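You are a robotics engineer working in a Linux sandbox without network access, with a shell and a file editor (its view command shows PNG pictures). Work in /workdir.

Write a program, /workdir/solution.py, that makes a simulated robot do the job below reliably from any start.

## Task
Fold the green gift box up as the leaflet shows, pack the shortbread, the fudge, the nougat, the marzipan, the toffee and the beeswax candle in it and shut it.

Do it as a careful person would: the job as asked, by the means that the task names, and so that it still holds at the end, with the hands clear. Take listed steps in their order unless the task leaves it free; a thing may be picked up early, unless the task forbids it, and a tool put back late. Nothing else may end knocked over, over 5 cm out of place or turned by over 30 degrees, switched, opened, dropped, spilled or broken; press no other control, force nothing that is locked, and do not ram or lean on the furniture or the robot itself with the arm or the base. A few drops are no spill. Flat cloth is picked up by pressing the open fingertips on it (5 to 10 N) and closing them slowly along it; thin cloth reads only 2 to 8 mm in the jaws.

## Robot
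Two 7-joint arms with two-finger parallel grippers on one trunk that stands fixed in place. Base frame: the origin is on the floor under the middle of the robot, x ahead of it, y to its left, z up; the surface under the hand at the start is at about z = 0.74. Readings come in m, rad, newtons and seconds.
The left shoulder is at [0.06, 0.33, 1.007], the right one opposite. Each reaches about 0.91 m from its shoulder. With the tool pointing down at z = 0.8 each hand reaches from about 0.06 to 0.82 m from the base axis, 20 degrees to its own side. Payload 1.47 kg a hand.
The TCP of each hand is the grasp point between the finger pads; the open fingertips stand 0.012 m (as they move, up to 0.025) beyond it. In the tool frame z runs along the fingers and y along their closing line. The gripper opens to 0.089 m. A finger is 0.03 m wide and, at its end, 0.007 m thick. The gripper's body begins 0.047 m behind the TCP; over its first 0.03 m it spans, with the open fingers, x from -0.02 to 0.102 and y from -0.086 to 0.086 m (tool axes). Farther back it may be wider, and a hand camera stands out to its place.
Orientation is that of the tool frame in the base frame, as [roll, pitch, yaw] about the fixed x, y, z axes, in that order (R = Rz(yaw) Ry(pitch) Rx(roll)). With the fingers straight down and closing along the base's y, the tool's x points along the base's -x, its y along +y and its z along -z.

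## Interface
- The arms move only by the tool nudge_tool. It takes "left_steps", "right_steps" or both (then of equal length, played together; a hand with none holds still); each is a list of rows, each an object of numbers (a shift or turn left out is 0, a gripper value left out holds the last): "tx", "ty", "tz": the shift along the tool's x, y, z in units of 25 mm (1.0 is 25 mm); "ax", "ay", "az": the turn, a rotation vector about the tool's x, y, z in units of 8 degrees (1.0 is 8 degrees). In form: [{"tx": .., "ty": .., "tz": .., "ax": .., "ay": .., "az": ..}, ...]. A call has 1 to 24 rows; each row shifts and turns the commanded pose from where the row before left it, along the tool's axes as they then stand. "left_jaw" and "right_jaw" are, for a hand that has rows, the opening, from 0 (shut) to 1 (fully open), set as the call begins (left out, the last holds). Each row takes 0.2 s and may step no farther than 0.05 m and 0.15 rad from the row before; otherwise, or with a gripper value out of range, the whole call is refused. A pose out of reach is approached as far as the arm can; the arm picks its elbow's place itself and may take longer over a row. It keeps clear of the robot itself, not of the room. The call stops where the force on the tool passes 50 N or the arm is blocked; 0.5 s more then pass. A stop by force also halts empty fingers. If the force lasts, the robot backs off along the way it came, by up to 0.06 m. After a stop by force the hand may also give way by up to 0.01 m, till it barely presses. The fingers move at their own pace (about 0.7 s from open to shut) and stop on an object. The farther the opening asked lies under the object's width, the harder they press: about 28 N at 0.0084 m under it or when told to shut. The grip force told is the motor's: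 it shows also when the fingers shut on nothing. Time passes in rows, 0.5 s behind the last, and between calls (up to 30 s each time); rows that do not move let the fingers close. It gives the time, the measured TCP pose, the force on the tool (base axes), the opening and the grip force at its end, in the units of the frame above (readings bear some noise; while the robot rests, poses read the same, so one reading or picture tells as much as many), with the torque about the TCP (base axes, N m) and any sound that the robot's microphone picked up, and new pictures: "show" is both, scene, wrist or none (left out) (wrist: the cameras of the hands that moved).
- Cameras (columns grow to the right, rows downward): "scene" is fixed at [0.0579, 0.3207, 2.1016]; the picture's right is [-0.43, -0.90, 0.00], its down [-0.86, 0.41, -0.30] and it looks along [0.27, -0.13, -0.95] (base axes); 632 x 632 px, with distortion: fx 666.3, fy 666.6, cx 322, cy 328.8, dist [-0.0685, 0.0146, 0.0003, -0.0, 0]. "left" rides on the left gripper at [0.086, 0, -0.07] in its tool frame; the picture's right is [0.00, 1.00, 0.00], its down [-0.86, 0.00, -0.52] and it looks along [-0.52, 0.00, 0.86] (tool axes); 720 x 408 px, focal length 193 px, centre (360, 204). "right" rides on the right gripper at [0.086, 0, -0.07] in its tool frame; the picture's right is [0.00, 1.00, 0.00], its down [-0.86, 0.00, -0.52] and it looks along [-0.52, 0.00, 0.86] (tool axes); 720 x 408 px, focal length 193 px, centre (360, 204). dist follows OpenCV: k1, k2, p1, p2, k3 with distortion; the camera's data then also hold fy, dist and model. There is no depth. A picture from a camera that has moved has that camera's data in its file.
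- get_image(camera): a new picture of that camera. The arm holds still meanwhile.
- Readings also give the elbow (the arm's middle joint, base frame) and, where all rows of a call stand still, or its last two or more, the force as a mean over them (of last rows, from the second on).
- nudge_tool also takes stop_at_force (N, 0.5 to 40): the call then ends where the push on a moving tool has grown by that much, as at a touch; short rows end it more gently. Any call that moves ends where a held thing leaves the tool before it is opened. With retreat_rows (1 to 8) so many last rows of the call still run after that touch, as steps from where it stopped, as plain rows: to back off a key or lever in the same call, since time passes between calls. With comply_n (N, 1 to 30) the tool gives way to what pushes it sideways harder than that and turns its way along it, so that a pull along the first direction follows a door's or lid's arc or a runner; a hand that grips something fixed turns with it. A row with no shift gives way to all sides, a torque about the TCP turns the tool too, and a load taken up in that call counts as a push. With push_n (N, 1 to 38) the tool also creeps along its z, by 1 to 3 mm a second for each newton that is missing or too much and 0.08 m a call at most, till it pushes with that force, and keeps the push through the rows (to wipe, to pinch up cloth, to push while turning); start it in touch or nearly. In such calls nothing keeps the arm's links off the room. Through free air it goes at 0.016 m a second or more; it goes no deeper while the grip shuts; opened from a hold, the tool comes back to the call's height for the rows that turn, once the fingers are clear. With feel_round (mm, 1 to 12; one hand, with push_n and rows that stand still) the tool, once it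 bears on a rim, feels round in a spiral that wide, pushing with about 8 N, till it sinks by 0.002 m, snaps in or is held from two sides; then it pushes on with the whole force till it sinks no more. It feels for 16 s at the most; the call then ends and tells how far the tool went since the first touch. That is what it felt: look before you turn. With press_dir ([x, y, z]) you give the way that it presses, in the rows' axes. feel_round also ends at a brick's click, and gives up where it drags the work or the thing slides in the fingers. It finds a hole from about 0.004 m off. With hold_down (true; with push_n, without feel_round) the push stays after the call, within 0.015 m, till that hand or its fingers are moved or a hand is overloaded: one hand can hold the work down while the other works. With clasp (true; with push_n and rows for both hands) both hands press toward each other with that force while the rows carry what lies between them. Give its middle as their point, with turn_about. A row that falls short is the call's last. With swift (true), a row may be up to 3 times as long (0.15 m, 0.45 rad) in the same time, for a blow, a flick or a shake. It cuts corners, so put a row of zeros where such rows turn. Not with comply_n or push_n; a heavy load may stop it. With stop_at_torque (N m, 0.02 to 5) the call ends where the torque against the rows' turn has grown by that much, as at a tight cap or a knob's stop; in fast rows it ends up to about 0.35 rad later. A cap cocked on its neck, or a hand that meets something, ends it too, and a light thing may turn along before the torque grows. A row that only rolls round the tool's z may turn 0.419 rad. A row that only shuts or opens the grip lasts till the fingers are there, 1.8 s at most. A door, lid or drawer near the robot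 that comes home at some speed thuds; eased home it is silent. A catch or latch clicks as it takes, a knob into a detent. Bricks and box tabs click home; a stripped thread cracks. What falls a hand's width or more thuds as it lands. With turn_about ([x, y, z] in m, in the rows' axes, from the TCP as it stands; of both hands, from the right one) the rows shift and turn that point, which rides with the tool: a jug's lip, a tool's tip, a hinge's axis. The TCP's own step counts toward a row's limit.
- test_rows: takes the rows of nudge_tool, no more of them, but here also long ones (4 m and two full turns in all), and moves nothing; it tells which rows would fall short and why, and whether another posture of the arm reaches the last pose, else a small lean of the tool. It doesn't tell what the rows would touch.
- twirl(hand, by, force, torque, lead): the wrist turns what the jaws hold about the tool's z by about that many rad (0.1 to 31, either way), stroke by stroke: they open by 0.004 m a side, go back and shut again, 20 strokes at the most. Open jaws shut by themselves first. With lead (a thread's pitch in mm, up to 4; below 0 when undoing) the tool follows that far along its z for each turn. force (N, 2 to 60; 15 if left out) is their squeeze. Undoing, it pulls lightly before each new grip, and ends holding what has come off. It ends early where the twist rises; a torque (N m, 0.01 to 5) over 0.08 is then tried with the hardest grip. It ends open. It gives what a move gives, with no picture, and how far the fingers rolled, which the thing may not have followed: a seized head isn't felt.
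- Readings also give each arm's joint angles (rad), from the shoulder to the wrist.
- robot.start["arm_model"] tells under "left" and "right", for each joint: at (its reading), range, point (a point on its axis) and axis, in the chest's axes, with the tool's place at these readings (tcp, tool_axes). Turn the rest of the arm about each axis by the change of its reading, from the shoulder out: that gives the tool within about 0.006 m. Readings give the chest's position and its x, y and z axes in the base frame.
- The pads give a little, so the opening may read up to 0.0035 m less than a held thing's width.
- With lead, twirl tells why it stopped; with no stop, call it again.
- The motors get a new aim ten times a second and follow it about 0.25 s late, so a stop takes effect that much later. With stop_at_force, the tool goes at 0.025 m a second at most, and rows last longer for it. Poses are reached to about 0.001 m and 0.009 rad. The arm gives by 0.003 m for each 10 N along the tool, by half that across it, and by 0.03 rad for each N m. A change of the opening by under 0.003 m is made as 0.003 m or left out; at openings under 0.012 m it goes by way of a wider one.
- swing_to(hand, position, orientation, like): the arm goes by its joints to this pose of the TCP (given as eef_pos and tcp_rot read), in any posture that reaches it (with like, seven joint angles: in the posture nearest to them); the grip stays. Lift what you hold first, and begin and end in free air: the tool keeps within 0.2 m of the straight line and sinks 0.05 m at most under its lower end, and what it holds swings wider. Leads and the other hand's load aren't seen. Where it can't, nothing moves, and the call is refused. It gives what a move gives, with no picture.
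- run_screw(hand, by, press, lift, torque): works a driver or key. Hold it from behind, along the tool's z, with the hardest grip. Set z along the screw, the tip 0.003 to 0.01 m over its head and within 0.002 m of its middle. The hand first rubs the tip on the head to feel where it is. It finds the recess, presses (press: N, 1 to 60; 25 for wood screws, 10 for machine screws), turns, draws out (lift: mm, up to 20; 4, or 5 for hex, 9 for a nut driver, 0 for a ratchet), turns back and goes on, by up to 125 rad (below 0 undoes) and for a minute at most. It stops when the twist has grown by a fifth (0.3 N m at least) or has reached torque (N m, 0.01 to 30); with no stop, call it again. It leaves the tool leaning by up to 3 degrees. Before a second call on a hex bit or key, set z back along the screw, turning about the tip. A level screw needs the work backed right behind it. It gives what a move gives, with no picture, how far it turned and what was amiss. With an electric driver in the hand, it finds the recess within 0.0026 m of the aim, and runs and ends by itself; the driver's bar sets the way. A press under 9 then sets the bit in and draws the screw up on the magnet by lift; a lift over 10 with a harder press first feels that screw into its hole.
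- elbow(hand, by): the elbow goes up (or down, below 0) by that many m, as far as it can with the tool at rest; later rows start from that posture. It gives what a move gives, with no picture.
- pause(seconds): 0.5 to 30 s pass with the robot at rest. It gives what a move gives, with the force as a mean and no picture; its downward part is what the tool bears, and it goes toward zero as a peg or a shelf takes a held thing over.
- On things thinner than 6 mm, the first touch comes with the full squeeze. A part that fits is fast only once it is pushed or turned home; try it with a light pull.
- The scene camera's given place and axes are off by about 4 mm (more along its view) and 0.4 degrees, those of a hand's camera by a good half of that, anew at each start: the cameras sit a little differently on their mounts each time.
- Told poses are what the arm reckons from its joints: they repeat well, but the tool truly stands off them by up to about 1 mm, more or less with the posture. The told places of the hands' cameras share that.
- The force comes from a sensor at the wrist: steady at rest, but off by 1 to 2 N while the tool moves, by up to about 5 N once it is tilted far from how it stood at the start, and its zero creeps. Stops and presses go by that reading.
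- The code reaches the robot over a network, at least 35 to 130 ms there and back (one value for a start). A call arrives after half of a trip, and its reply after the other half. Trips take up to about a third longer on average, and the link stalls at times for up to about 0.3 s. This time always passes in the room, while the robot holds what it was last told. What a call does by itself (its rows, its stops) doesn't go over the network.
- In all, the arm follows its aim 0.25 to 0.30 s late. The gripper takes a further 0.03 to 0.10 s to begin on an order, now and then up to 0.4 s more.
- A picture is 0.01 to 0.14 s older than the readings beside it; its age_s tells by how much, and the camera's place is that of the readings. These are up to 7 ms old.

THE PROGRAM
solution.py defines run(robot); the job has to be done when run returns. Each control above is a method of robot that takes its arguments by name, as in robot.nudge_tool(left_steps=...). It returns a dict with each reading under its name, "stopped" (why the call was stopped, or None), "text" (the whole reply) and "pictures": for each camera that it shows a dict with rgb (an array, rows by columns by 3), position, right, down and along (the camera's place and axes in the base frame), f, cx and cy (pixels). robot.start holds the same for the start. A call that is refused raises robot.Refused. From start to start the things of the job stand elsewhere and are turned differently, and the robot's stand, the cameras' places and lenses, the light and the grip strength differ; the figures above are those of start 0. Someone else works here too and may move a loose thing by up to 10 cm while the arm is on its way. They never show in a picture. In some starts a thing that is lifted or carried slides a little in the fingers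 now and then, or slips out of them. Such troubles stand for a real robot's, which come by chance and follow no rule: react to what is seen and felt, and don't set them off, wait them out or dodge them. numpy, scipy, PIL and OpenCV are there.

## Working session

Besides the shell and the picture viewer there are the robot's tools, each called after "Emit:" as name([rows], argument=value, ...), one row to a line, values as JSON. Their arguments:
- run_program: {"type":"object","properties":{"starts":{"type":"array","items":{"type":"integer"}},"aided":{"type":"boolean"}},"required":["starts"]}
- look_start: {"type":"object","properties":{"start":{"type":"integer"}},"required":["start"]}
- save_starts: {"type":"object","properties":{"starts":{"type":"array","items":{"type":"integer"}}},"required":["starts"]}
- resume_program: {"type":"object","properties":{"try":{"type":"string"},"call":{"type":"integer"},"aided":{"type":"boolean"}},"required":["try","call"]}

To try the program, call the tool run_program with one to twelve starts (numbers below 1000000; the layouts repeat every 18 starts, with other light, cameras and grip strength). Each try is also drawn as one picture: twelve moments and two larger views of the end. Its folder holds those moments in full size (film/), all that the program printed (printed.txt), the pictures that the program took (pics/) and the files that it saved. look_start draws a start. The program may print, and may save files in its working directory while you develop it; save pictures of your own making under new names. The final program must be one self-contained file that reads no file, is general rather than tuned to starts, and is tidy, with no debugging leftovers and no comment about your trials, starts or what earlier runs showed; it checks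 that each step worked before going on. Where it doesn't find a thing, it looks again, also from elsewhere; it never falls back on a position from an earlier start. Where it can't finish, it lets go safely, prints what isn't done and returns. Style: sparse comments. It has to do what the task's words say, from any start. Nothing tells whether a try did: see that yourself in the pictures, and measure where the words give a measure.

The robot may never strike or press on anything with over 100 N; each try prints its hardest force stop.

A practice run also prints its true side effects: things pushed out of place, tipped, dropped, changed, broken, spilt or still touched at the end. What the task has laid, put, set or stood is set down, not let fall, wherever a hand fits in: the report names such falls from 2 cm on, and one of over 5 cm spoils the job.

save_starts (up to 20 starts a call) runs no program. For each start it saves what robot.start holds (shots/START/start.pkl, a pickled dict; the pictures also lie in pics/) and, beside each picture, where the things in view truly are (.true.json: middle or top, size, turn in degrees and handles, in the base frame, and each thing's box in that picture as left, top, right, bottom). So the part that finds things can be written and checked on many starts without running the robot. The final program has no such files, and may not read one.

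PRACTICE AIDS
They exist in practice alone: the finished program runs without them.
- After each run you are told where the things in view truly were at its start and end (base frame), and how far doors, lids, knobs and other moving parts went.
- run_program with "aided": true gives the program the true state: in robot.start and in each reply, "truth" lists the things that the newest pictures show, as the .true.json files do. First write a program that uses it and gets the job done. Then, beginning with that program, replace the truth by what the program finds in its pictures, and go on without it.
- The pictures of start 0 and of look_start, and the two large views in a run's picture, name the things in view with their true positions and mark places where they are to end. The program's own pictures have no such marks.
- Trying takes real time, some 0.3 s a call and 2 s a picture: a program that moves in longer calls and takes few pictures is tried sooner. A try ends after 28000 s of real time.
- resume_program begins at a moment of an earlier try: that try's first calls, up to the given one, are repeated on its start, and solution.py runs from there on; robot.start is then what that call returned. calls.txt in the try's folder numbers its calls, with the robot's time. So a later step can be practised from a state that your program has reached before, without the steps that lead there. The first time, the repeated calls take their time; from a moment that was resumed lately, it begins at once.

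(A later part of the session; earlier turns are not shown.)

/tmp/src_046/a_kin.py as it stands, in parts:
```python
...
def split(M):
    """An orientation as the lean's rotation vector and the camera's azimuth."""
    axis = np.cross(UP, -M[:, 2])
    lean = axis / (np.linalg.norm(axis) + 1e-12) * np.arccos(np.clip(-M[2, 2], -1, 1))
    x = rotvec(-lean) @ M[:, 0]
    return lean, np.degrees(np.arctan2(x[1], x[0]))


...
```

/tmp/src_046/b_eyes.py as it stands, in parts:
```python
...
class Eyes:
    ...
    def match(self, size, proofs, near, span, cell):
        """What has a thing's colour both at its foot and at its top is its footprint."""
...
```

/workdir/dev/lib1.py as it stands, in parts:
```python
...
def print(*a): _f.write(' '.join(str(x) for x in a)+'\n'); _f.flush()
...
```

```bash
cd /workdir; cat dev/sum.sh; cat /tmp/h.py; grep -n "STEP\|RETRY\|stopped\|FAILED\|DONE" runs/046_start65/log.txt | cut -c1-170
```

```text
for d in runs/$1_start*; do echo "== $d $(grep -c RETRY $d/log.txt) retries"; awk '/^STEP/{s=$0} /RETRY|FAILED|stopped:|GAP/{print "  " substr(s,6,40) " :: " substr($0,1,110)}' $d/log.txt | uniq -c; done
import sys,pickle,numpy as np
from scipy.spatial.transform import Rotation as Rot
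np.set_printoptions(precision=4,suppress=True,linewidth=200)
def hist(d):
    f=open(f'runs/{d}/hist.pkl','rb'); out=[]
    while 1:
        try: out.append(pickle.load(f))
        except EOFError: return out
d,a,b,h=sys.argv[1],int(sys.argv[2]),int(sys.argv[3]),sys.argv[4]
for r in hist(d):
    if r[0]=='call' and a<=r[1]<=b:
        o=r[4]; M=Rot.from_euler('xyz',o[h+'_tcp_rot']).as_matrix()
        print(r[1],r[2],{k:(np.round(v,2) if not isinstance(v,str) else v) for k,v in r[3].items()},o['clock'],o[h+'_eef_pos'],'y_z',round(M[2,1],3),'x_z',round(M[2,0],3),'w',o[h+'_gripper_width'],o[h+'_finger_force'],o[h+'_ft_force'],(o['stopped'] or '')[:40])
12:STEP folding the near side ('near side',)
27:RETRY None
40:RETRY None
53:STEP folding the far side ('far side',)
71:STEP folding an ear (1,)
79:STEP folding an ear (-1,)
86:STEP folding an ear (-1,)
94:STEP folding an ear (1,)
103:STEP creasing the inner wall ('inner wall',)
116:RETRY None
128:RETRY None
140:RETRY None
152:RETRY None
164:STEP raising the front wall ()
172:STEP locking the front wall ()
187:RETRY there is no free way for a hand
225:STEP seating the front wall ('base',)
239:STEP creasing the back wall ()
248:RETRY None
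253:   stopped: stopped in row 17 (left hand): the force on the tool passed its limit at 70 N (the readings are from after the stop); the commanded pose is now the me
254:RETRY stopped in row 17 (left hand): the force
256:STEP locking the front wall again ()
299:STEP folding the far wing ('far wing',)
312:STEP folding the near wing ('near wing',)
315:RETRY the box has moved or sprung open
317:STEP locking the front wall again ()
321:RETRY the box has moved or sprung open
373:RETRY the box has moved or sprung open
375:STEP locking the front wall again ()
450:RETRY None
459:RETRY the box has moved or sprung open
461:STEP locking the front wall again ()
533:STEP folding the tuck ('tuck',)
543:STEP setting the tray down ('base',)
549:STEP packing the shortbread ('shortbread',)
567:STEP packing the fudge ('fudge',)
583:STEP packing the nougat ('nougat',)
598:STEP packing the marzipan ('marzipan',)
612:STEP packing the toffee ('toffee',)
625:STEP packing the beeswax candle ('beeswax candle',)
645:STEP shutting the lid ()
661:DONE
```

```bash
cd /workdir; sed -n 1,75p runs/046_start65/log.txt | cut -c1-200
```

```text
#5 spot1 shortbread 0.74 local [-278.9 -339.5    0. ] 152.0 err [ 0.9 -0.4] 1 tilt 0 z [0.74, 0.76]
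#5 spot1 fudge 0.76 local [-249.5 -231.8    0. ] 156.0 err [ 1.9 -0.4] -2 tilt 0 z [0.74, 0.76]
#5 spot1 nougat 0.65 local [-317.3 -200.1    0. ] 112.0 err [ 2.9 -0.4] -1 tilt 0 z [0.74, 0.76]
#5 spot1 marzipan 0.72 local [-192.1 -145.1    0. ] 166.0 err [ 1.9 -2.4] 0 tilt 0 z [0.74, 0.759]
#5 spot1 toffee 0.73 local [-183.8 -398.8    0. ] 0 err [-1.1 -2.4] -47 tilt 0 z [0.74, 0.759]
#5 spot1 candle 0.72 local [-107.2 -250.5    0. ] 0 err [ 0.9 -1.4] -61 tilt 0 z [0.74, 0.761]
arrange left score 1.00 cost 0.00 0 moves 1 101.0
arrange right score 1.00 cost 0.08 0 moves 1 161.0
arrange left score 1.00 cost 0.00 0 moves 1 21.0
arrange right score 1.00 cost 0.16 0 moves 1 -149.0
#15 see survey t=42.1 agree=[694.  27.] d=[0. 0. 0.] err [ 0.8 -1.  -0.4] 
STEP folding the near side ('near side',)
straighten right [ 0.84  0.92 -0.36  0.9   0.29  1.37  2.56]
arrange right score 0.93 cost 0.00 0.19 moves 2 hold (0.045, 0.02, 0.003) 90.0 [-33.   0.   0.]
#20 see () t=52.0 agree=[232.  33.] d=[-0.4  0.1 -0.1] err [ 0.4 -1.  -0.5] 
#22 hold t=55.4 l p=[44.2 20.1  2.3] F=[-0.1  0.6 29.6]  
#24 see () t=55.4 agree=[180.  18.] d=[0.1 0.2 0.1] err [ 0.5 -0.8 -0.4] 
#26 in t=59.2 r p=[-142.4   -4.5    0.5] F=[-0.5  1.2  2.5]  
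#27 in t=60.4 r p=[-130.9   -4.9    0.9] F=[-0.9  0.   1.5]  
#30 in t=65.3 r p=[-142.3   -4.5    3.1] F=[-2.3 -0.   2.9]  
#31 in t=66.6 r p=[-131.8   -4.2    3.3] F=[-2.1  0.5  3.9]  
#34 in t=72.4 r p=[-142.1   -4.6    3. ] F=[-0.3 -0.1  2.1]  
#35 in t=73.7 r p=[-131.    -4.     2.9] F=[-3.   0.2  4.2]  
#38 over t=80.0 r p=[-80.1  -4.6  24.9] F=[-0.1 -0.3 -0.3]  
#40 squash t=82.8 r p=[-50.5  -5.   14.6] F=[-0.1 -0.   0. ]  
#44 see ('near side', 'near front ear', 'near back ear') t=88.6 agree=[194.  14.] d=[-0.3  0.4 -0.2] err [ 0.3 -0.5 -0.5] ns=-0 nfe=0(+6) nbe=0(-37)
RETRY None
arrange right score 0.91 cost 0.00 0.00 moves 1 hold (0.045, 0.02, 0.003) 90.0 [-33.   0.   0.]
#47 see () t=91.6 agree=[176.  42.] d=[ 0.3 -0.4  0.2] err [ 0.6 -0.8 -0.3] ns=-0 nfe=0 nbe=0(-36)
#47 hold t=91.6 l p=[44.  19.9  2.3] F=[ 0.2  0.7 29.8]  
#49 in t=94.6 r p=[-141.8   -4.5    0.8] F=[-0.2  0.5 -0.1]  
#50 in t=95.8 r p=[-124.1   -4.8    1.2] F=[ 0.   0.2 -0.3]  
#53 in t=100.9 r p=[-144.3   -5.     1.3] F=[-3.6 -0.2  0.6]  
#54 in t=102.2 r p=[-135.3   -5.1    3.1] F=[-0.1 -0.5  2.8]  
#57 in t=107.2 r p=[-141.9   -4.6    3.1] F=[-0.2  0.2  2.9]  
#58 in t=108.5 r p=[-130.4   -4.1    2.9] F=[-2.8  0.2  4.8]  
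#61 over t=114.8 r p=[-80.9  -4.8  24.2] F=[ 0.6 -0.2  0. ]  
#63 squash t=117.7 r p=[-50.6  -4.7  13.6] F=[ 0.1 -0.1 -0.2]  
#67 see ('near side', 'near front ear', 'near back ear') t=123.5 agree=[191.  14.] d=[-0.2  0.5 -0.2] err [ 0.4 -0.3 -0.5] ns=-0 nfe=0(+5) nbe=0(-36)
RETRY None
arrange right score 0.90 cost 0.00 0.00 moves 1 hold (0.045, 0.02, 0.003) 90.0 [-33.   0.   0.]
#70 see () t=126.5 agree=[176.  39.] d=[ 0.4 -0.5  0.2] err [ 0.9 -0.8 -0.3] ns=-0 nfe=0 nbe=0(-36)
#70 hold t=126.5 l p=[43.8 20.   2.3] F=[ 0.1  0.7 29.9]  
#72 in t=129.6 r p=[-142.7   -5.1    0.9] F=[0.2 0.1 0.1]  
#73 in t=130.8 r p=[-125.    -5.8    1.4] F=[0.  0.  0.2]  
#76 in t=135.9 r p=[-144.2   -4.5    0.9] F=[-4.2 -0.7  1.3]  
#77 in t=137.2 r p=[-142.9   -4.4    0.5] F=[-14.2  -2.7   4.8]  
#78 a42 t=138.8 r p=[-131.1   -4.6   26.8] F=[-12.8  -1.1   3.8]  
#79 a72 t=140.0 r p=[-108.8   -4.4   44.8] F=[-9.  -1.8 13.4]  
#82 over t=146.1 r p=[-79.7  -5.4  26.5] F=[-2.6 -0.8  2.8]  
#84 squash t=149.0 r p=[-55.   -4.2  18.5] F=[-16.9  -1.4  11. ]  nbe=-53 nfe=-53 ns=154
#88 see ('near side', 'near front ear', 'near back ear') t=154.8 agree=[199.   3.] d=[4.  4.4 0.5] err [-0.2 -0.3  0.2] ns=88 nfe=-35 nbe=-35
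STEP folding the far side ('far side',)
berth [ 0.574  0.214 34.199] [ -0.05   0.   -24.  ]
arrange right score 1.00 cost 0.00 0 moves 1 -90.0
#92 see () t=160.4 agree=[218.  31.] d=[-1.1 -0.5 -0.3] err [-0.3 -0.9 -0.1] ns=88 nfe=-35 nbe=-35
#94 pinch t=163.6 r p=[-96.4  -0.7  28.1] F=[ 0.1 -0.1  0.1]  
#99 see () t=168.5 agree=[245.  39.] d=[-0.5  0.3 -0. ] err [-0.7 -0.6 -0.1] ns=88 nfe=-35 nbe=-35
arrange left score 1.00 cost 0.00 0.19 moves 2 hold (0, -0.05, 0.003) -90.0 [33. -0.  0.]
#103 see () t=174.3 agree=[226.  39.] d=[ 0.  -1.5  0.3] err [-0.7 -2.1  0.2] ns=88 nfe=-35 nbe=-35?
#105 hold t=178.1 r p=[ -0.9 -50.6  -0.5] F=[ 0.7  1.5 25.6]  
#106 hold t=178.9 r p=[ -1.  -50.6  -0.5] F=[ 1.4  1.7 30.9]  
#108 see () t=178.9 agree=[183.  28.] d=[-0.4  0.5 -0.1] err [-1.1 -1.6  0.1] ns=88 nfe=-35 nbe=-35?
#110 in t=181.9 l p=[144.4   4.7   0.9] F=[ 5.  -0.5 -0.3]  
#111 in t=183.2 l p=[141.2   5.9   3.9] F=[10.9 -0.2 -0.3]  
#112 a42 t=184.8 l p=[127.3   7.8  31. ] F=[11.9  0.9  4.4]  
#113 a72 t=186.1 l p=[107.4   7.3  45.3] F=[ 8.5  0.7 11.5]  
#116 over t=192.3 l p=[79.6  4.6 25.5] F=[3.2 0.5 1.9]  
#118 squash t=195.2 l p=[59.4  5.1 24.2] F=[10.8  1.  13. ]  fbe=-33 ffe=-33 fs=149 nfe=-35 ns=88
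#122 see ('far side', 'far front ear', 'far back ear') t=201.8 agree=[213.  22.] d=[-4.7 -0.1  1.4] err [-0.8 -0.8 -0.5] ns=88 nfe=-35 nbe=-36? fs=88 ffe=-34(-6) fbe=-34
STEP folding an ear (1,)
arrange left score 1.00 cost 0.05 0.00 moves 1 hold (0, -0.05, 0.003) -90.0 [33. -0.  0.]
#125 see () t=205.5 agree=[190.  36.] d=[ 0.7 -1.4 -0.2] err [-0.1 -2.2 -0.7] ns=88 nfe=-35 nbe=-35? fs=88 ffe=-34 fbe=-34
#125 hold t=205.5 r p=[  0.1 -50.7  -0.7] F=[-4.3 -0.9 33.6]  fbe=-34 ffe=-34 fs=88 nfe=-35 ns=88
#126 hold t=206.9 r p=[  0.1 -50.8  -0.6] F=[-3.7 -1.5 23.5]  
```

```bash
cd /workdir; cat > /tmp/hz.py <<'E'
import re,glob,sys,numpy as np
for d in sorted(glob.glob('runs/04[16]_start*')+glob.glob('runs/03[5-9]_start*')):
    Z={'l':[],'r':[]}
    for l in open(d+'/log.txt'):
        m=re.match(r'#\d+ hold t=\S+ (.) p=\[(.*?)\] F=\[(.*?)\]',l)
        if m:
            p=np.array(m[2].split(),float);F=np.array(m[3].split(),float)
            if p[2]<10 and F[2]>18: Z[m[1]].append(p[2])
    if Z['l'] and Z['r']: print(d,*[f"{h}: n={len(z)} med {np.median(z):.1f} [{min(z):.1f} {max(z):.1f}]" for h,z in Z.items()])
E
python /tmp/hz.py; sed -n 103,300p runs/046_start65/log.txt | cut -c1-220
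```

```text
runs/038_start1 l: n=7 med 2.3 [2.2 2.5] r: n=2 med 1.9 [1.9 1.9]
runs/038_start12 l: n=5 med 2.8 [2.8 3.0] r: n=3 med 2.5 [2.5 2.6]
runs/038_start13 l: n=10 med 2.1 [0.1 2.3] r: n=4 med 2.7 [2.4 2.7]
runs/038_start3 l: n=11 med 1.9 [0.4 2.1] r: n=5 med -0.6 [-0.8 2.0]
runs/038_start7 l: n=10 med 2.4 [-0.4 2.5] r: n=1 med 0.8 [0.8 0.8]
runs/038_start8 l: n=8 med 2.1 [0.3 2.1] r: n=3 med 2.8 [2.8 2.8]
runs/039_start10 l: n=12 med 2.1 [0.5 2.2] r: n=5 med 2.1 [0.2 2.3]
runs/039_start11 l: n=11 med 2.2 [0.6 2.4] r: n=6 med 2.8 [2.7 2.9]
runs/039_start14 l: n=13 med 1.4 [-0.3 1.6] r: n=5 med 2.9 [2.7 3.2]
runs/039_start15 l: n=10 med 2.2 [0.8 2.3] r: n=6 med 2.3 [0.7 2.4]
runs/039_start16 l: n=9 med 2.4 [0.7 2.6] r: n=6 med 2.6 [2.5 2.7]
runs/039_start17 l: n=12 med 2.0 [0.3 2.4] r: n=6 med 0.1 [-0.4 2.2]
runs/039_start2 l: n=14 med 2.2 [0.3 2.3] r: n=5 med -0.7 [-0.9 2.2]
runs/039_start4 l: n=3 med 2.4 [2.2 2.7] r: n=2 med 2.5 [2.4 2.6]
runs/039_start5 l: n=9 med 2.9 [1.1 3.2] r: n=7 med 1.8 [-0.0 2.0]
runs/039_start6 l: n=10 med 2.3 [0.5 2.6] r: n=6 med 2.3 [2.2 2.4]
runs/039_start9 l: n=11 med 2.4 [0.6 2.6] r: n=7 med 1.3 [0.9 1.3]
runs/041_start20 l: n=10 med 2.3 [0.5 2.5] r: n=3 med 2.2 [2.0 2.3]
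runs/041_start21 l: n=11 med 2.5 [0.7 2.6] r: n=7 med 0.6 [0.5 2.4]
runs/041_start24 l: n=13 med 0.9 [0.7 2.4] r: n=7 med 2.1 [1.8 2.2]
runs/041_start26 l: n=11 med 2.6 [0.9 2.7] r: n=7 med 1.8 [-0.1 2.2]
runs/041_start28 l: n=12 med 2.2 [0.8 2.4] r: n=6 med 2.0 [-0.1 2.2]
runs/041_start33 l: n=11 med 2.5 [0.5 2.8] r: n=7 med 3.2 [1.8 3.6]
runs/041_start34 l: n=8 med 2.4 [0.9 2.6] r: n=7 med 1.6 [1.4 2.0]
runs/041_start35 l: n=12 med 0.8 [0.6 2.3] r: n=5 med 2.4 [0.5 2.4]
runs/041_start36 l: n=11 med 1.8 [-0.1 2.0] r: n=6 med 2.5 [2.3 2.6]
runs/041_start4 l: n=16 med 2.2 [-0.6 2.7] r: n=6 med 1.8 [0.7 2.6]
runs/041_start41 l: n=10 med 2.7 [0.9 2.8] r: n=7 med 2.4 [0.5 2.4]
runs/041_start47 l: n=13 med 1.6 [1.2 3.1] r: n=7 med 1.8 [1.7 2.0]
runs/046_start55 l: n=13 med 1.9 [0.1 2.3] r: n=6 med 2.1 [0.3 2.2]
runs/046_start56 l: n=14 med 1.6 [-0.4 2.5] r: n=6 med 2.2 [0.2 2.2]
runs/046_start58 l: n=16 med 0.9 [-0.5 2.4] r: n=7 med 2.2 [0.3 2.4]
runs/046_start59 l: n=8 med 4.0 [2.1 4.2] r: n=7 med 2.5 [2.4 2.7]
runs/046_start61 l: n=12 med 2.0 [0.5 2.2] r: n=7 med 0.3 [-0.1 2.0]
runs/046_start63 l: n=10 med 2.7 [0.9 3.0] r: n=7 med 2.4 [2.3 2.4]
runs/046_start64 l: n=12 med 2.4 [0.6 2.5] r: n=7 med 0.4 [-0.1 1.8]
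runs/046_start65 l: n=22 med 2.4 [0.6 2.6] r: n=13 med -0.7 [-1.2 -0.2]
runs/046_start66 l: n=12 med 3.1 [1.3 3.1] r: n=7 med 1.8 [-0.1 1.9]
runs/046_start67 l: n=10 med 1.9 [0.6 2.2] r: n=7 med 2.1 [-0.1 2.4]
runs/046_start68 l: n=12 med -0.2 [-0.9 1.4] r: n=5 med 1.7 [-0.7 2.1]
runs/046_start69 l: n=12 med 2.3 [0.5 2.5] r: n=7 med 2.4 [0.7 2.4]
STEP creasing the inner wall ('inner wall',)
arrange right score 1.00 cost 0.00 0.15 moves 2 hold (0, 0.05, 0.003) 90.0 [-25.   0.   0.]
#173 see () t=277.1 agree=[205.  24.] d=[-0.6  1.3  0.2] err [-0.5 -0.1  0.6] ns=78? nfe=82 nbe=90 fs=79? ffe=82 fbe=90
#175 hold t=280.3 l p=[ 0.7 49.   2.5] F=[-0.7 -0.8 32. ]  
#177 see () t=280.3 agree=[130.  30.] d=[-0.2 -0.2  0. ] err [-0.7 -0.4  0.7] ns=78 nfe=85? nbe=90 fs=78 ffe=84? fbe=90
#179 in t=284.0 r p=[   0.3 -175.8    0.3] F=[0.4 0.1 2.3]  
#180 in t=285.3 r p=[   1.4 -163.5    0.5] F=[ 0.2 -2.2  2.9]  
#183 in t=291.1 r p=[   0.7 -174.9    3.3] F=[0.2 0.5 0.4]  
#184 in t=292.4 r p=[   0.9 -157.4    3.6] F=[-0.3 -0.3  1.2]  
#187 in t=297.6 r p=[   0.8 -176.3    2.8] F=[ 0.1 -1.8  2.7]  
#188 in t=298.8 r p=[   0.7 -163.5    3.5] F=[ 0.1 -2.3  3.2]  
#191 over t=305.4 r p=[   1.2 -110.1   21.8] F=[ 0.9 -0.5 -0.1]  
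#195 see ('inner wall',) t=309.0 agree=[154.  30.] d=[ 0.6 -0.  -0.1] err [-0.2 -0.4  0.6] wt=-0(+4) iw=0 ns=78 nfe=84? nbe=90(-3) fs=78 ffe=83? fbe=90
RETRY None
arrange right score 1.00 cost 0.00 0.00 moves 1 hold (0, 0.05, 0.003) 90.0 [-25.   0.   0.]
#198 see () t=311.2 agree=[131.  31.] d=[-0.4 -0.1  0.1] err [-0.6 -0.6  0.7] wt=-0(+4) iw=0 ns=78 nfe=84? nbe=90 fs=78 ffe=83? fbe=90(-3)
#198 hold t=311.2 l p=[ 0.8 49.4  2.5] F=[-0.5 -0.9 32.2]  fbe=90 fs=78 nbe=90 ns=78
#200 in t=314.9 r p=[   1.3 -175.9   -0.1] F=[ 0.3 -1.3  2.3]  
#201 in t=316.2 r p=[   1.1 -162.4    0.4] F=[ 0.7 -2.1  2.8]  
#204 in t=321.1 r p=[   1.  -176.4    2.7] F=[ 0.9 -1.3  0.6]  
#205 in t=322.4 r p=[   0.4 -161.9    3.2] F=[ 0.3 -1.9  1.6]  
#208 in t=328.2 r p=[   2.2 -177.8    1.7] F=[-0.  -0.1  0.2]  
#209 in t=329.4 r p=[   2.7 -162.6    3.1] F=[-0.1 -2.1  3.4]  
#212 over t=336.2 r p=[   0.5 -109.5   22.5] F=[ 0.3  0.1 -0.1]  
#216 see ('inner wall',) t=339.9 agree=[151.  33.] d=[ 0.6  0.2 -0.1] err [ 0.  -0.4  0.6] wt=-0(+4) iw=0 ns=78 nfe=83? nbe=90(-4) fs=78 ffe=83? fbe=90
RETRY None
arrange right score 1.00 cost 0.00 0.00 moves 1 hold (0, 0.05, 0.003) 90.0 [-25.   0.   0.]
#219 see () t=342.1 agree=[130.  24.] d=[-0.6  0.1  0.1] err [-0.5 -0.3  0.7] wt=-0(+4) iw=0 ns=78 nfe=84? nbe=90 fs=78 ffe=83? fbe=90
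#219 hold t=342.1 l p=[ 0.9 49.3  2.5] F=[-0.6 -0.9 32.3]  fbe=90 fs=78 nbe=90 ns=78
#221 in t=346.0 r p=[   0.8 -174.9    0.5] F=[0.9 0.4 1.1]  
#222 in t=347.2 r p=[   0.3 -160.2    0.8] F=[ 0.5 -1.2  2.1]  
#225 in t=352.2 r p=[   1.6 -176.     3.2] F=[ 0.4 -0.4  0.4]  
#226 in t=353.5 r p=[   1.1 -161.4    3.3] F=[-0.2 -1.4  1.3]  
#229 in t=358.5 r p=[   1.1 -176.7    2.5] F=[-1.  -1.5  2.7]  
#230 in t=359.8 r p=[   1.8 -164.2    3.3] F=[-0.1 -2.3  3.2]  
#233 over t=366.1 r p=[   0.7 -109.6   21.6] F=[ 0.3  0.3 -0.9]  
#237 see ('inner wall',) t=369.6 agree=[155.  31.] d=[ 0.3  0.  -0.2] err [-0.2 -0.3  0.5] wt=-0(+4) iw=0 ns=78 nfe=84? nbe=90(-5) fs=78 ffe=83? fbe=90
RETRY None
arrange right score 1.00 cost 0.00 0.00 moves 1 hold (0, 0.05, 0.003) 90.0 [-25.   0.   0.]
#240 see () t=372.5 agree=[133.  26.] d=[-0.3 -0.   0.1] err [-0.5 -0.3  0.7] wt=-0 iw=0 ns=78 nfe=84? nbe=90 fs=78 ffe=83? fbe=90(-4)
#240 hold t=372.5 l p=[ 0.8 49.3  2.5] F=[-0.3 -0.9 32.2]  fbe=90 fs=78 nbe=90 ns=78
#242 in t=375.8 r p=[   1.  -175.8    0.2] F=[ 0.6 -0.9  1.5]  
#243 in t=377.0 r p=[   1.  -160.1    0.8] F=[ 0.7 -0.5  1.6]  
#246 in t=382.9 r p=[   2.1 -176.5    2.7] F=[-0.  -1.5  1.4]  
#247 in t=384.1 r p=[   2.  -162.9    3. ] F=[-0.4 -2.1  3. ]  
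#250 in t=389.8 r p=[   0.  -175.9    2.9] F=[ 0.2 -0.7  1.3]  
#251 in t=391.0 r p=[  -0.  -161.9    3.4] F=[ 0.3 -1.7  2.8]  
#254 over t=397.5 r p=[   1.  -110.3   21.5] F=[0.4 0.  0.1]  
#258 see ('inner wall',) t=401.1 agree=[151.  36.] d=[ 0.5 -0.2 -0.1] err [-0.  -0.5  0.6] wt=-0(+4) iw=0 ns=78 nfe=83? nbe=90(-5) fs=78 ffe=83? fbe=90(-4)
RETRY None
arrange right score 1.00 cost 0.00 0.00 moves 1 hold (0, 0.05, 0.003) 90.0 [-25.   0.   0.]
#261 see () t=403.2 agree=[134.  36.] d=[-0.4  0.5  0.2] err [-0.4 -0.   0.8] wt=-0(+4) iw=0 ns=78 nfe=84? nbe=90(-4) fs=78 ffe=83? fbe=90
#261 hold t=403.2 l p=[ 0.9 49.   2.5] F=[-0.3 -0.6 32.1]  fbe=90 fs=78 nbe=90 ns=78
#263 in t=406.4 r p=[   1.3 -175.2    0.6] F=[ 0.  -0.4  0.3]  
#264 in t=407.7 r p=[   1.  -158.5    1. ] F=[ 0.1  0.4 -0.2]  
#267 in t=412.9 r p=[   0.1 -177.1    0.4] F=[-1.5 -3.4  0.9]  
#268 in t=414.2 r p=[   1.4 -175.6    0.9] F=[ -2.3 -12.5   1.7]  
#269 a42 t=416.3 r p=[   2.2 -163.5   30.8] F=[ -1.  -13.9   5.9]  
#270 a72 t=417.6 r p=[   1.9 -140.2   46.4] F=[ 0.9 -7.6 12.6]  
#273 over t=423.8 r p=[   1.4 -111.8   21.9] F=[ 0.3 -4.4  1.3]  
#277 see ('inner wall',) t=427.4 agree=[144.  37.] d=[0.2 1.3 0.1] err [-0.2  0.3 -0.1] wt=4 iw=65 ns=78 nfe=84? nbe=90(-4) fs=78 ffe=84? fbe=90
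STEP raising the front wall ()
arrange right score 1.00 cost 0.00 0.00 moves 1 hold (0, 0.05, 0.003) 90.0 [-25.   0.   0.]
#280 see () t=429.4 agree=[141.  36.] d=[ 0.5  0.  -0. ] err [ 0.4  0.4 -0.2] wt=4 iw=65 ns=78 nfe=84? nbe=90(-4) fs=78 ffe=83? fbe=90
#280 hold t=429.4 l p=[ 0.5 49.4  2.3] F=[ 0.3  1.1 31.6]  fbe=90 fs=78 fw=1 iw=65 nbe=90 ns=78 wt=4
#281 hold t=430.8 l p=[ 0.4 49.4  2.4] F=[ 1.7  1.1 22.6]  
#283 pinch 0.0032 t=433.7 r p=[   0.8 -137.5   24.1] F=[-1.  -3.  -0.8]  
#284 raised t=437.1 r p=[  0.9 -79.1  77.5] F=[-0.8 -2.9 -0.5]  
#288 see ('front wall', 'inner wall') t=442.2 agree=[159.  33.] d=[-0.3  0.4  0.2] err [0.  0.8 0. ] fw=46 wt=4(+4) iw=35 ns=78 nfe=84? nbe=90 fs=78 ffe=83? fbe=90
STEP locking the front wall ()
arrange right score 1.00 cost 0.00 0.00 moves 1 hold (0, 0.05, 0.003) 90.0 [-25.   0.   0.]
#291 see () t=445.1 agree=[199.  35.] d=[ 0.7 -0.2 -0. ] err [ 0.7  0.6 -0. ] fw=46 wt=4(+4) iw=35 ns=78 nfe=82? nbe=90(-4) fs=78 ffe=83? fbe=90
#291 hold t=445.1 l p=[ 0.1 49.3  2.4] F=[ 1.4  1.8 22.8]  fbe=90 fs=78 fw=46 iw=35 nbe=90 ns=78 wt=4
#296 roll t=453.8 r p=[  1.2 -42.1  43.5] F=[-2.1  7.2 12.6]  fbe=90 ffe=89 fw=89 iw=97 nbe=90 nfe=89 wt=10
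#299 roll t=460.1 r p=[  0.9 -44.9  36.1] F=[0.4 8.4 4.6]  fbe=90 ffe=89 fw=89 iw=108 nbe=90 nfe=89 wt=11
#300 w 0.03 0.0316 3.6 t=461.4 r p=[  0.4 -63.5  32.3] F=[-3.5  3.2  7.5]  
#301 w 0.021 0.0264 16.3 t=463.3 r p=[  0.8 -66.1  31.6] F=[-6.7  0.9 12.2]  
#302 w 0.013 0.022 22.2 t=465.1 r p=[  0.9 -68.1  31.2] F=[-7.9 -0.6 14.8]  
#304 w 0 0.0196 20.5 t=466.3 r p=[  1.1 -69.2  30.8] F=[-7.8 -0.7 15.5]  fbe=90 ffe=90 fw=90 iw=126 nbe=90 nfe=90 wt=20
#305 w 0.02 0.0236 9.3 t=468.2 r p=[  1.5 -67.2  24.4] F=[-1.3  1.7  2.3]  
#306 w 0.02 0.022 7.8 t=470.4 r p=[-38.3 -70.4  20.9] F=[10.   0.5  7. ]  
#308 w 0 0.0136 27.7 t=472.3 r p=[-41.2 -74.1  17. ] F=[6.9 1.9 4.1]  fbe=90 ffe=90 fw=91 iw=122 nbe=90 nfe=90 wt=56
#309 w 0.0125 0.0156 8.8 t=475.1 r p=[-48.4 -72.4  11.9] F=[0.1 0.6 0.5]  
#312 see () t=476.5 agree=[130.  28.] d=[-29.8  -5.9   1.5] err [ 0.9 -0.3  0.5] fw=90 wt=55 iw=120 ns=88 nfe=90 nbe=86(+3)? fs=88 ffe=90 fbe=90
RETRY there is no free way for a hand
#316 see ('front wall', 'inner wall') t=504.8 agree=[ 38. 243.] d=[ 28.  -65.6   1.5] err [ 37.6 -10.5   2. ] base=11(-11) fw=80(+10) wt=28(+28) iw=101(-88) ns=89 nfe=89 nbe=89? fs=89(-8)? ffe=89(-7) fbe=71(+18)
arrange left score 1.00 cost 0.00 0 moves 1 77.0
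arrange right score 1.00 cost 0.00 0 moves 1 -103.0
#320 see ['base', 'front wall', 'wall top', 'inner wall', 'back wall', 'lid', 'tuck', 'near side', 'near front ear', 'near back ear', 'near wing', 'far side', 'far front ear', 'far back ear', 'far wing'] t=517.1 agree=[2
berth [ 0.475  0.165 11.774] [0. 0. 0.]
arrange right score 1.00 cost 0.00 0.15 moves 2 hold (0, 0.05, 0.003) 90.0 [-25.   0.   0.]
#324 see () t=545.8 agree=[217.  97.] d=[0.8 2.5 0.2] err [ 0.4  1.5 -0.1] base=2 fw=52 wt=29(+53) iw=74(-12) lid=0? tuck=2? ns=88 nfe=90? nbe=90 nwg=7? fs=88 ffe=90? fbe=71 fwg=9(-7)?
#326 hold t=549.8 l p=[ 0.3 49.6  2.5] F=[-1.6  0.4 25. ]  
#328 see () t=549.8 agree=[171.  78.] d=[ 0.6 -1.3  0. ] err [ 0.9  0.2 -0.1] base=-0 fw=52 wt=29(+53) iw=74(-12) lid=-0? tuck=2? ns=88 nfe=92? nbe=90(-3) nwg=6? fs=88 ffe=90? fbe=71 fwg=1?
#333 roll t=559.1 r p=[  0.2 -45.5  35.2] F=[0.5 6.4 5. ]  fbe=71 ffe=89 fw=78 iw=94 nbe=90 nfe=89 wt=32
#334 w 0.03 0.03 0.4 t=560.5 r p=[  1.  -67.2  28.7] F=[-0.2  1.5  3.1]  
#335 w 0.021 0.0216 1.3 t=561.7 r p=[  0.9 -68.7  25.4] F=[0.1 0.4 3.1]  
#336 w 0.013 0.0132 6.2 t=562.9 r p=[  1.  -71.5  23.5] F=[-0.6  0.4  3.9]  
#338 w 0 0.0116 21.5 t=564.2 r p=[  1.  -72.2  23. ] F=[-0.7 -0.1  4.3]  fbe=71 ffe=90 fw=91 iw=125 nbe=90 nfe=90 wt=48
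#339 w 0.02 0.0212 1.4 t=565.6 r p=[  0.2 -68.5  22.7] F=[ 1.1 -0.9  0.3]  
#340 w 0.02 0.0188 2.1 t=567.8 r p=[-48.8 -67.8  13.1] F=[ 2.7 -0.4  2. ]  
#342 w 0 0.0096 28.3 t=569.6 r p=[-49.5 -72.   11.1] F=[-0.3  0.1  1.3]  fbe=71 fw=91 iw=122 nbe=90 nfe=90 ns=90 wt=57
#343 w 0.0125 0.014 3.0 t=571.2 r p=[-50.1 -70.3  11.2] F=[ 1.9  2.2 -0.2]  
#346 see () t=572.8 agree=[142.  13.] d=[-5.5  0.1  0.3] err [-0.6  0.3  0.3] base=0 fw=90 wt=50(+4) iw=123 lid=0? tuck=0? ns=90 nfe=90 nbe=90 nwg=6? fs=88? ffe=90? fbe=71 fwg=-1?
arrange left score 0.89 cost 0.05 0 moves 1 10.0
#349 press 0.003 t=580.7 l p=[ 80.5 -71.6  54. ] F=[-4.3  2.  14.8]  
#350 press 0.008 t=581.7 l p=[ 80.6 -71.3  53.1] F=[-6.7  2.4 22.8]  
#351 press 0.012 t=582.8 l p=[ 82.1 -69.4  51.3] F=[-5.2  1.9 25.1]  
#352 press 0.015 t=583.8 l p=[ 82.2 -69.4  51.2] F=[-6.8  2.1 29.7]  
#353 press 0.018 t=584.8 l p=[ 82.4 -69.4  51.1] F=[-9.4  2.8 35.5]  
#354 w 0.016 0.0156 0.0 t=586.0 r p=[-50.6 -70.7  12. ] F=[ 0.3 -1.2 -0.4]  
#356 w 0 0.0096 27.9 t=587.4 r p=[-50.5 -73.5  11.7] F=[-0.3 -2.1  1.5]  ffe=90 fs=90 fw=90 iw=108 nbe=90 nfe=90 ns=90 wt=72
#356 L t=587.4 l p=[ 82.8 -69.   50.6] F=[-7.7  2.3 34.6]  ffe=90 fs=90 fw=90 iw=108 nbe=90 nfe=90 ns=90 wt=72
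   | heard: click, click
#357 w 0.016 0.0164 0.2 t=588.8 r p=[-50.3 -71.   11.2] F=[ 0.2 -0.5 -0.3]  
#359 w 0 0.0096 28.4 t=590.2 r p=[-50.5 -73.1  10.9] F=[-0.4 -2.5  0.1]  ffe=90 fs=90 fw=90 iw=88 nbe=90 nfe=90 ns=90 wt=93
#359 L t=590.2 l p=[ 83.2 -68.4  48.2] F=[-5.5  1.6 30.3]  ffe=90 fs=90 fw=90 iw=88 nbe=90 nfe=90 ns=90 wt=93
#360 w 0.016 0.0164 0.0 t=591.6 r p=[-50.5 -70.6  11.1] F=[ 0.2 -0.5  0. ]  
#362 w 0 0.0096 28.1 t=592.8 r p=[-50.5 -73.4  11.1] F=[-0.8 -1.6 -0.1]  ffe=90 fs=90 fw=90 iw=88 nbe=90 nfe=90 ns=90 wt=93
#362 L t=592.8 l p=[ 83.5 -68.1  47.9] F=[-4.6  1.3 29.3]  ffe=90 fs=90 fw=90 iw=88 nbe=90 nfe=90 ns=90 wt=93
#363 w 0.016 0.0164 0.1 t=594.4 r p=[-50.2 -71.9  11.2] F=[-0.3 -0.6  0. ]  
#368 see ('front wall', 'inner wall') t=598.7 agree=[200.  17.] d=[ 1.9 -0.  -0.8] err [ 0.3 -0.7  0.4] base=-0 fw=89 wt=92(-10) iw=87(+11) lid=2? tuck=0? ns=90 nfe=90 nbe=90 nwg=6? fs=90 ffe=90 fbe=69? fwg=-0?
STEP seating the front wall ('base',)
berth [ 0.472  0.166 11.415] [ 0.   -0.06  0.  ]
straighten right [ 1.16  0.32 -0.3   2.02 -0.05  0.65  0.7 ]
arrange right score 1.00 cost 0.00 0 moves 2 0.0
resync [-0.5  0.7 -2.6] [-0.002 -0.001 -0.002]
#374 see () t=608.4 agree=[178.  15.] d=[ 1.1 -0.6 -0.2] err [ 1.5 -1.3  0.2] base=0 fw=89 wt=92(-10) iw=87(+11) lid=1? tuck=0? ns=90 nfe=90 nbe=90 nwg=5? fs=90 ffe=90 fbe=71(-4)? fwg=-3(+3)?
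#376 pinch t=611.7 r p=[ -0.1 -73.6  28. ] F=[-0.3 -0.   0.3]  
#381 see () t=616.4 agree=[187.  12.] d=[ 0.5 -0.9  0.3] err [ 0.9 -0.2  0.5] base=0 fw=89 wt=90(-8) iw=89(+9) lid=-0? tuck=1? ns=90 nfe=90 nbe=90 nwg=6? fs=90 ffe=90 fbe=66? fwg=0?
straighten left [-0.06 -0.4  -0.48  2.44 -0.2   1.07  0.8 ]
arrange left score 1.00 cost 0.00 0 moves 1 58.0
arrange right score 1.00 cost 0.00 0 moves 1 -90.0
#386 see () t=623.9 agree=[182.   6.] d=[-1.1  0.5 -0.1] err [-0.1  0.4  0.4] base=0 fw=89(-4) wt=90(-8) iw=89(+9) lid=0? tuck=1? ns=90 nfe=90 nbe=90 nwg=6? fs=90 ffe=90 fbe=66? fwg=1?
#389 ridge t=629.0 r p=[ -1.4 -74.3  47.9] F=[ 0.7  0.5 31.9]  ffe=90 fs=90 fw=90 iw=89 nbe=90 nfe=90 ns=90 wt=90
#392 see ('base', 'back wall') t=630.6 agree=[200.   9.] d=[-0.5 -0.  -0. ] err [0.4 0.3 0.4] base=0 fw=89(-4) wt=90(-8) iw=89(+9) bw=0(+4)? lid=0(-5)? tuck=2? ns=90 nfe=90 nbe=90 nwg=6? fs=90 ffe=90 fbe=66? fwg=2?
STEP creasing the back wall ()
arrange right score 0.87 cost 0.00 0.16 moves 2 hold (0, 0.112, 0.003) 120.0 [-33.   0.   0.]
#396 see () t=636.6 agree=[187.  28.] d=[-0.6 -1.3  0.2] err [-0.1 -1.   0.6] base=0 fw=89(-7) wt=90(-5) iw=89(+9) bw=-0 lid=-5? tuck=2? ns=91? nfe=90 nbe=90 nwg=8? fs=90? ffe=90 fbe=71 fwg=-0?
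#398 hold t=639.7 l p=[ -0.  112.1   0.7] F=[ 2.  -0.3 21.9]  
#399 hold t=640.5 l p=[ -0.1 112.1   0.6] F=[ 1.3  0.3 29.6]  
#401 see () t=640.5 agree=[140.  22.] d=[-0.1 -0.  -0.1] err [-0.3 -1.   0.5] base=-0 fw=89(-8) wt=90 iw=89(+9) bw=-0 lid=0 tuck=2? ns=91? nfe=90 nbe=90 nwg=7(-4)? fs=90? ffe=90? fbe=71 fwg=-0?
#403 bear t=643.4 r p=[ -0.8 -75.9  47.6] F=[ 1.  -7.6  2.6]  
#405 tipped t=648.1 r p=[ -2.8 111.  159.3] F=[0.2 0.4 0.1]  fbe=71 fs=89 nbe=90 ns=90
#409 see ('base', 'back wall') t=654.0 agree=[159.  14.] d=[ 0.2 -0.4 -0.5] err [-0.  -0.4  0. ] base=38(-38) fw=81(+4)? wt=87? iw=98? bw=0 lid=0 tuck=2? ns=90(+3) nfe=90? nbe=90 nwg=-0(+5) fs=89 ffe=90? fbe=71 fwg=0
RETRY None
arrange right score 0.95 cost 0.00 0.00 moves 1 hold (0, 0.112, 0.003) 120.0 [-33.   0.   0.]
#412 see () t=656.9 agree=[141.  28.] d=[-0.3  0.2  0.5] err [-0.3 -0.2  0.5] base=0 fw=89(-7) wt=90 iw=89(+9) bw=-0 lid=0 tuck=1? ns=93? nfe=90 nbe=90 nwg=5? fs=89? ffe=90? fbe=71 fwg=-0?
#412 hold t=656.9 l p=[ -0.2 112.4   0.6] F=[ 1.3  0.7 29.7]  fbe=71 fw=89 iw=89 nbe=90 nfe=90 wt=90
#414 bear t=660.2 r p=[ -1.5 -77.4  35.8] F=[-0.7 -7.2  1.2]  
   stopped: stopped in row 17 (left hand): the force on the tool passed its limit at 70 N (the readings are from after the stop); the commanded pose is now the me
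RETRY stopped in row 17 (left hand): the force
#419 see ('base', 'back wall') t=669.4 agree=[180.  11.] d=[5.3 0.1 1.8] err [ 1.  -2.1  0.3] base=0 fw=82(-29)? wt=91(-48)? iw=69 bw=14 lid=8(+4) tuck=1 ns=92? nfe=90? nbe=89 nwg=-0 fs=89? ffe=90? fbe=84(-9) fwg=0(-7)
STEP locking the front wall again ()
arrange right score 1.00 cost 0.00 0.15 moves 2 hold (0, 0.05, 0.003) 90.0 [-25.   0.   0.]
#423 see () t=679.4 agree=[209.  44.] d=[-0.3  2.9 -0.1] err [0.7 0.8 0.2] base=0 fw=52 wt=43 iw=69 bw=14 lid=12? tuck=-1? ns=88 nfe=90? nbe=89 nwg=-2? fs=85 ffe=90? fbe=84 fwg=-7?
#425 hold t=682.6 l p=[-0.2 51.1  2.5] F=[ 0.6 -0.8 20.8]  
#427 see () t=682.6 agree=[140.  38.] d=[ 0.7 -1.2  0. ] err [ 1.4 -0.4  0.3] base=-0 fw=52 wt=43 iw=69 bw=14 lid=12? tuck=-1? ns=88 nfe=90? nbe=89(-4) nwg=-2? fs=85 ffe=89? fbe=84 fwg=-5?
#432 roll t=691.0 r p=[  0.5 -46.4  35.3] F=[0.1 6.6 4.1]  bw=14 fbe=84 ffe=89 fw=80 iw=87 nbe=89 nfe=89 wt=39
#433 w 0.03 0.0304 0.0 t=692.4 r p=[  0.7 -67.7  29. ] F=[-0.3  0.7  2.9]  
#434 w 0.021 0.0208 0.1 t=693.6 r p=[  0.3 -70.6  23.1] F=[-0.1  0.9  1.2]  
#435 w 0.013 0.0132 1.3 t=694.8 r p=[ -0.1 -72.6  21.4] F=[0.1 2.  1.5]  
#437 w 0 0.0092 27.9 t=696.1 r p=[  0.  -73.2  21. ] F=[-2.   1.6  2.4]  bw=14 fbe=84 ffe=90 fw=90 iw=111 nbe=89 nfe=90 wt=69
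#438 w 0.02 0.0204 0.5 t=697.4 r p=[  0.1 -69.4  23.4] F=[-0.2  0.6  0.5]  
#439 w 0.02 0.0204 0.7 t=699.7 r p=[-50.3 -69.4  11.9] F=[-0.   0.4  0.4]  
#441 w 0 0.0092 27.8 t=700.9 r p=[-50.  -73.6  11.7] F=[-1.8 -1.6  3.6]  bw=14 fbe=84 fw=90 iw=110 nbe=89 nfe=90 ns=89 wt=70
#442 w 0.0125 0.012 0.1 t=702.3 r p=[-50.1 -73.2  11.9] F=[-0.1 -0.6  0.2]  
#445 see () t=703.8 agree=[140.  30.] d=[-2.2 -0.6  0.5] err [-0.8  0.  -0.3] base=0 fw=90 wt=69(-13) iw=106(+15) bw=14 lid=12? tuck=-1? ns=89 nfe=90 nbe=89 nwg=-2? fs=88? ffe=90? fbe=84 fwg=-5?
arrange left score 0.89 cost 0.09 0 moves 1 -80.0
#449 press 0.003 t=713.5 l p=[ 80.7 -70.4  51. ] F=[-0.5  0.5  5.3]  
#450 press 0.008 t=714.6 l p=[ 80.5 -70.5  50.5] F=[-2.2 -0.5 12.3]  
#451 press 0.012 t=715.6 l p=[ 80.5 -70.5  50.2] F=[-3.2 -0.8 18.6]  
#452 press 0.015 t=716.7 l p=[ 80.6 -70.5  50.2] F=[-3.2 -2.3 21.2]  
#453 press 0.018 t=717.7 l p=[ 80.6 -70.5  50. ] F=[-5.2 -1.6 26.5]  
#454 press 0.021 t=718.7 l p=[ 80.6 -70.5  49.8] F=[-5.3 -1.4 31. ]  
#455 w 0.016 0.0156 0.1 t=720.0 r p=[-50.2 -71.8  12.2] F=[-0.1 -0.6 -0.4]  
#457 w 0 0.0092 27.8 t=721.3 r p=[-49.8 -73.7  12. ] F=[0.8 0.4 1.4]  ffe=90 fs=89 fw=90 iw=108 nbe=89 nfe=90 ns=89 wt=73
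#457 L t=721.3 l p=[ 80.8 -69.8  49.7] F=[-5.5 -1.  31.1]  ffe=90 fs=89 fw=90 iw=108 nbe=89 nfe=90 ns=89 wt=73
   | heard: click, click
#458 w 0.016 0.0164 0.1 t=722.6 r p=[-50.5 -72.6  12.3] F=[-0.2 -0.5  0. ]  
#460 w 0 0.0096 27.8 t=723.9 r p=[-49.5 -73.7  12.5] F=[0.  1.3 1.9]  ffe=90 fs=89 fw=90 iw=92 nbe=89 nfe=90 ns=89 wt=89
#460 L t=723.9 l p=[ 81.1 -69.2  47.9] F=[-5.  -0.5 28.9]  ffe=90 fs=89 fw=90 iw=92 nbe=89 nfe=90 ns=89 wt=89
#461 w 0.016 0.0164 0.0 t=725.2 r p=[-49.9 -72.1  12.2] F=[ 0.1 -0.   0. ]  
#463 w 0 0.0096 27.4 t=726.5 r p=[-49.9 -73.1  11.8] F=[0.4 0.1 1.1]  ffe=90 fs=89 fw=90 iw=91 nbe=89 nfe=90 ns=89 wt=90
#463 L t=726.5 l p=[ 81.3 -69.2  47.9] F=[-4.6 -0.7 28.5]  ffe=90 fs=89 fw=90 iw=91 nbe=89 nfe=90 ns=89 wt=90
#464 w 0.016 0.0164 0.0 t=728.0 r p=[-50.3 -73.2  12.1] F=[-0.4 -0.3  0. ]  
#469 see ('front wall', 'inner wall') t=732.1 agree=[181.  15.] d=[ 1.1  0.3 -0. ] err [ 0.2 -0.7  0.7] base=-1 fw=89 wt=88(-7) iw=91(+7) bw=16? lid=13(+3)? tuck=-1? ns=89 nfe=90 nbe=88? nwg=-2? fs=89 ffe=90 fbe=84 fwg=-
straighten right [ 1.09  0.2  -0.32  2.2  -0.1   0.57  0.62]
arrange right score 0.84 cost 0.00 0.16 moves 2 hold (0, 0.112, 0.003) 120.0 [-33.   0.   0.]
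#475 see () t=745.4 agree=[168.  48.] d=[-0.  -0.4  0.2] err [ 0.2 -1.1  0.9] base=0 fw=89(-5) wt=88(-4) iw=91(+7) bw=15 lid=8 tuck=-1? ns=91? nfe=90? nbe=89 nwg=-0? fs=88? ffe=90 fbe=84(-3) fwg=-4?
#477 hold t=749.3 l p=[ -0.8 113.    0.7] F=[ 0.9  0.2 21.2]  
#478 hold t=750.1 l p=[ -0.8 113.    0.6] F=[ 2.3 -0.5 26.7]  
#480 see () t=750.1 agree=[122.  34.] d=[ 0.6 -2.2 -0.4] err [ 0.2 -3.8  0.5] base=15 fw=89(-5) wt=88(-5) iw=91(+7) bw=0 lid=8 tuck=-1? ns=91? nfe=90 nbe=89 nwg=-2? fs=90? ffe=90? fbe=84(-5) fwg=-2?
#482 bear t=753.8 r p=[ -1.7 -60.7  71.4] F=[-0.3 -3.6  1.8]  
#484 tipped t=758.5 r p=[ -2.1 110.8 163.1] F=[-1.6 -4.6  7. ]  bw=90 fbe=90 ffe=90 fw=89 iw=91 nbe=90 nfe=90 wt=88
#488 see ('base', 'back wall') t=764.5 agree=[147.  13.] d=[0.3 0.1 0.1] err [ 1.3 -3.5  0.6] base=39 fw=89(-7) wt=88(-5) iw=91(+7) bw=0 lid=8 tuck=-1? ns=88? nfe=90 nbe=89(-3) nwg=-1? fs=89? ffe=90? fbe=89(-3) fwg=-2?
STEP folding the far wing ('far wing',)
arrange left score 1.00 cost 0.00 0.21 moves 2 hold (-0.03, 0.17, 0.003) -90.0 [33. -0.  0.]
```

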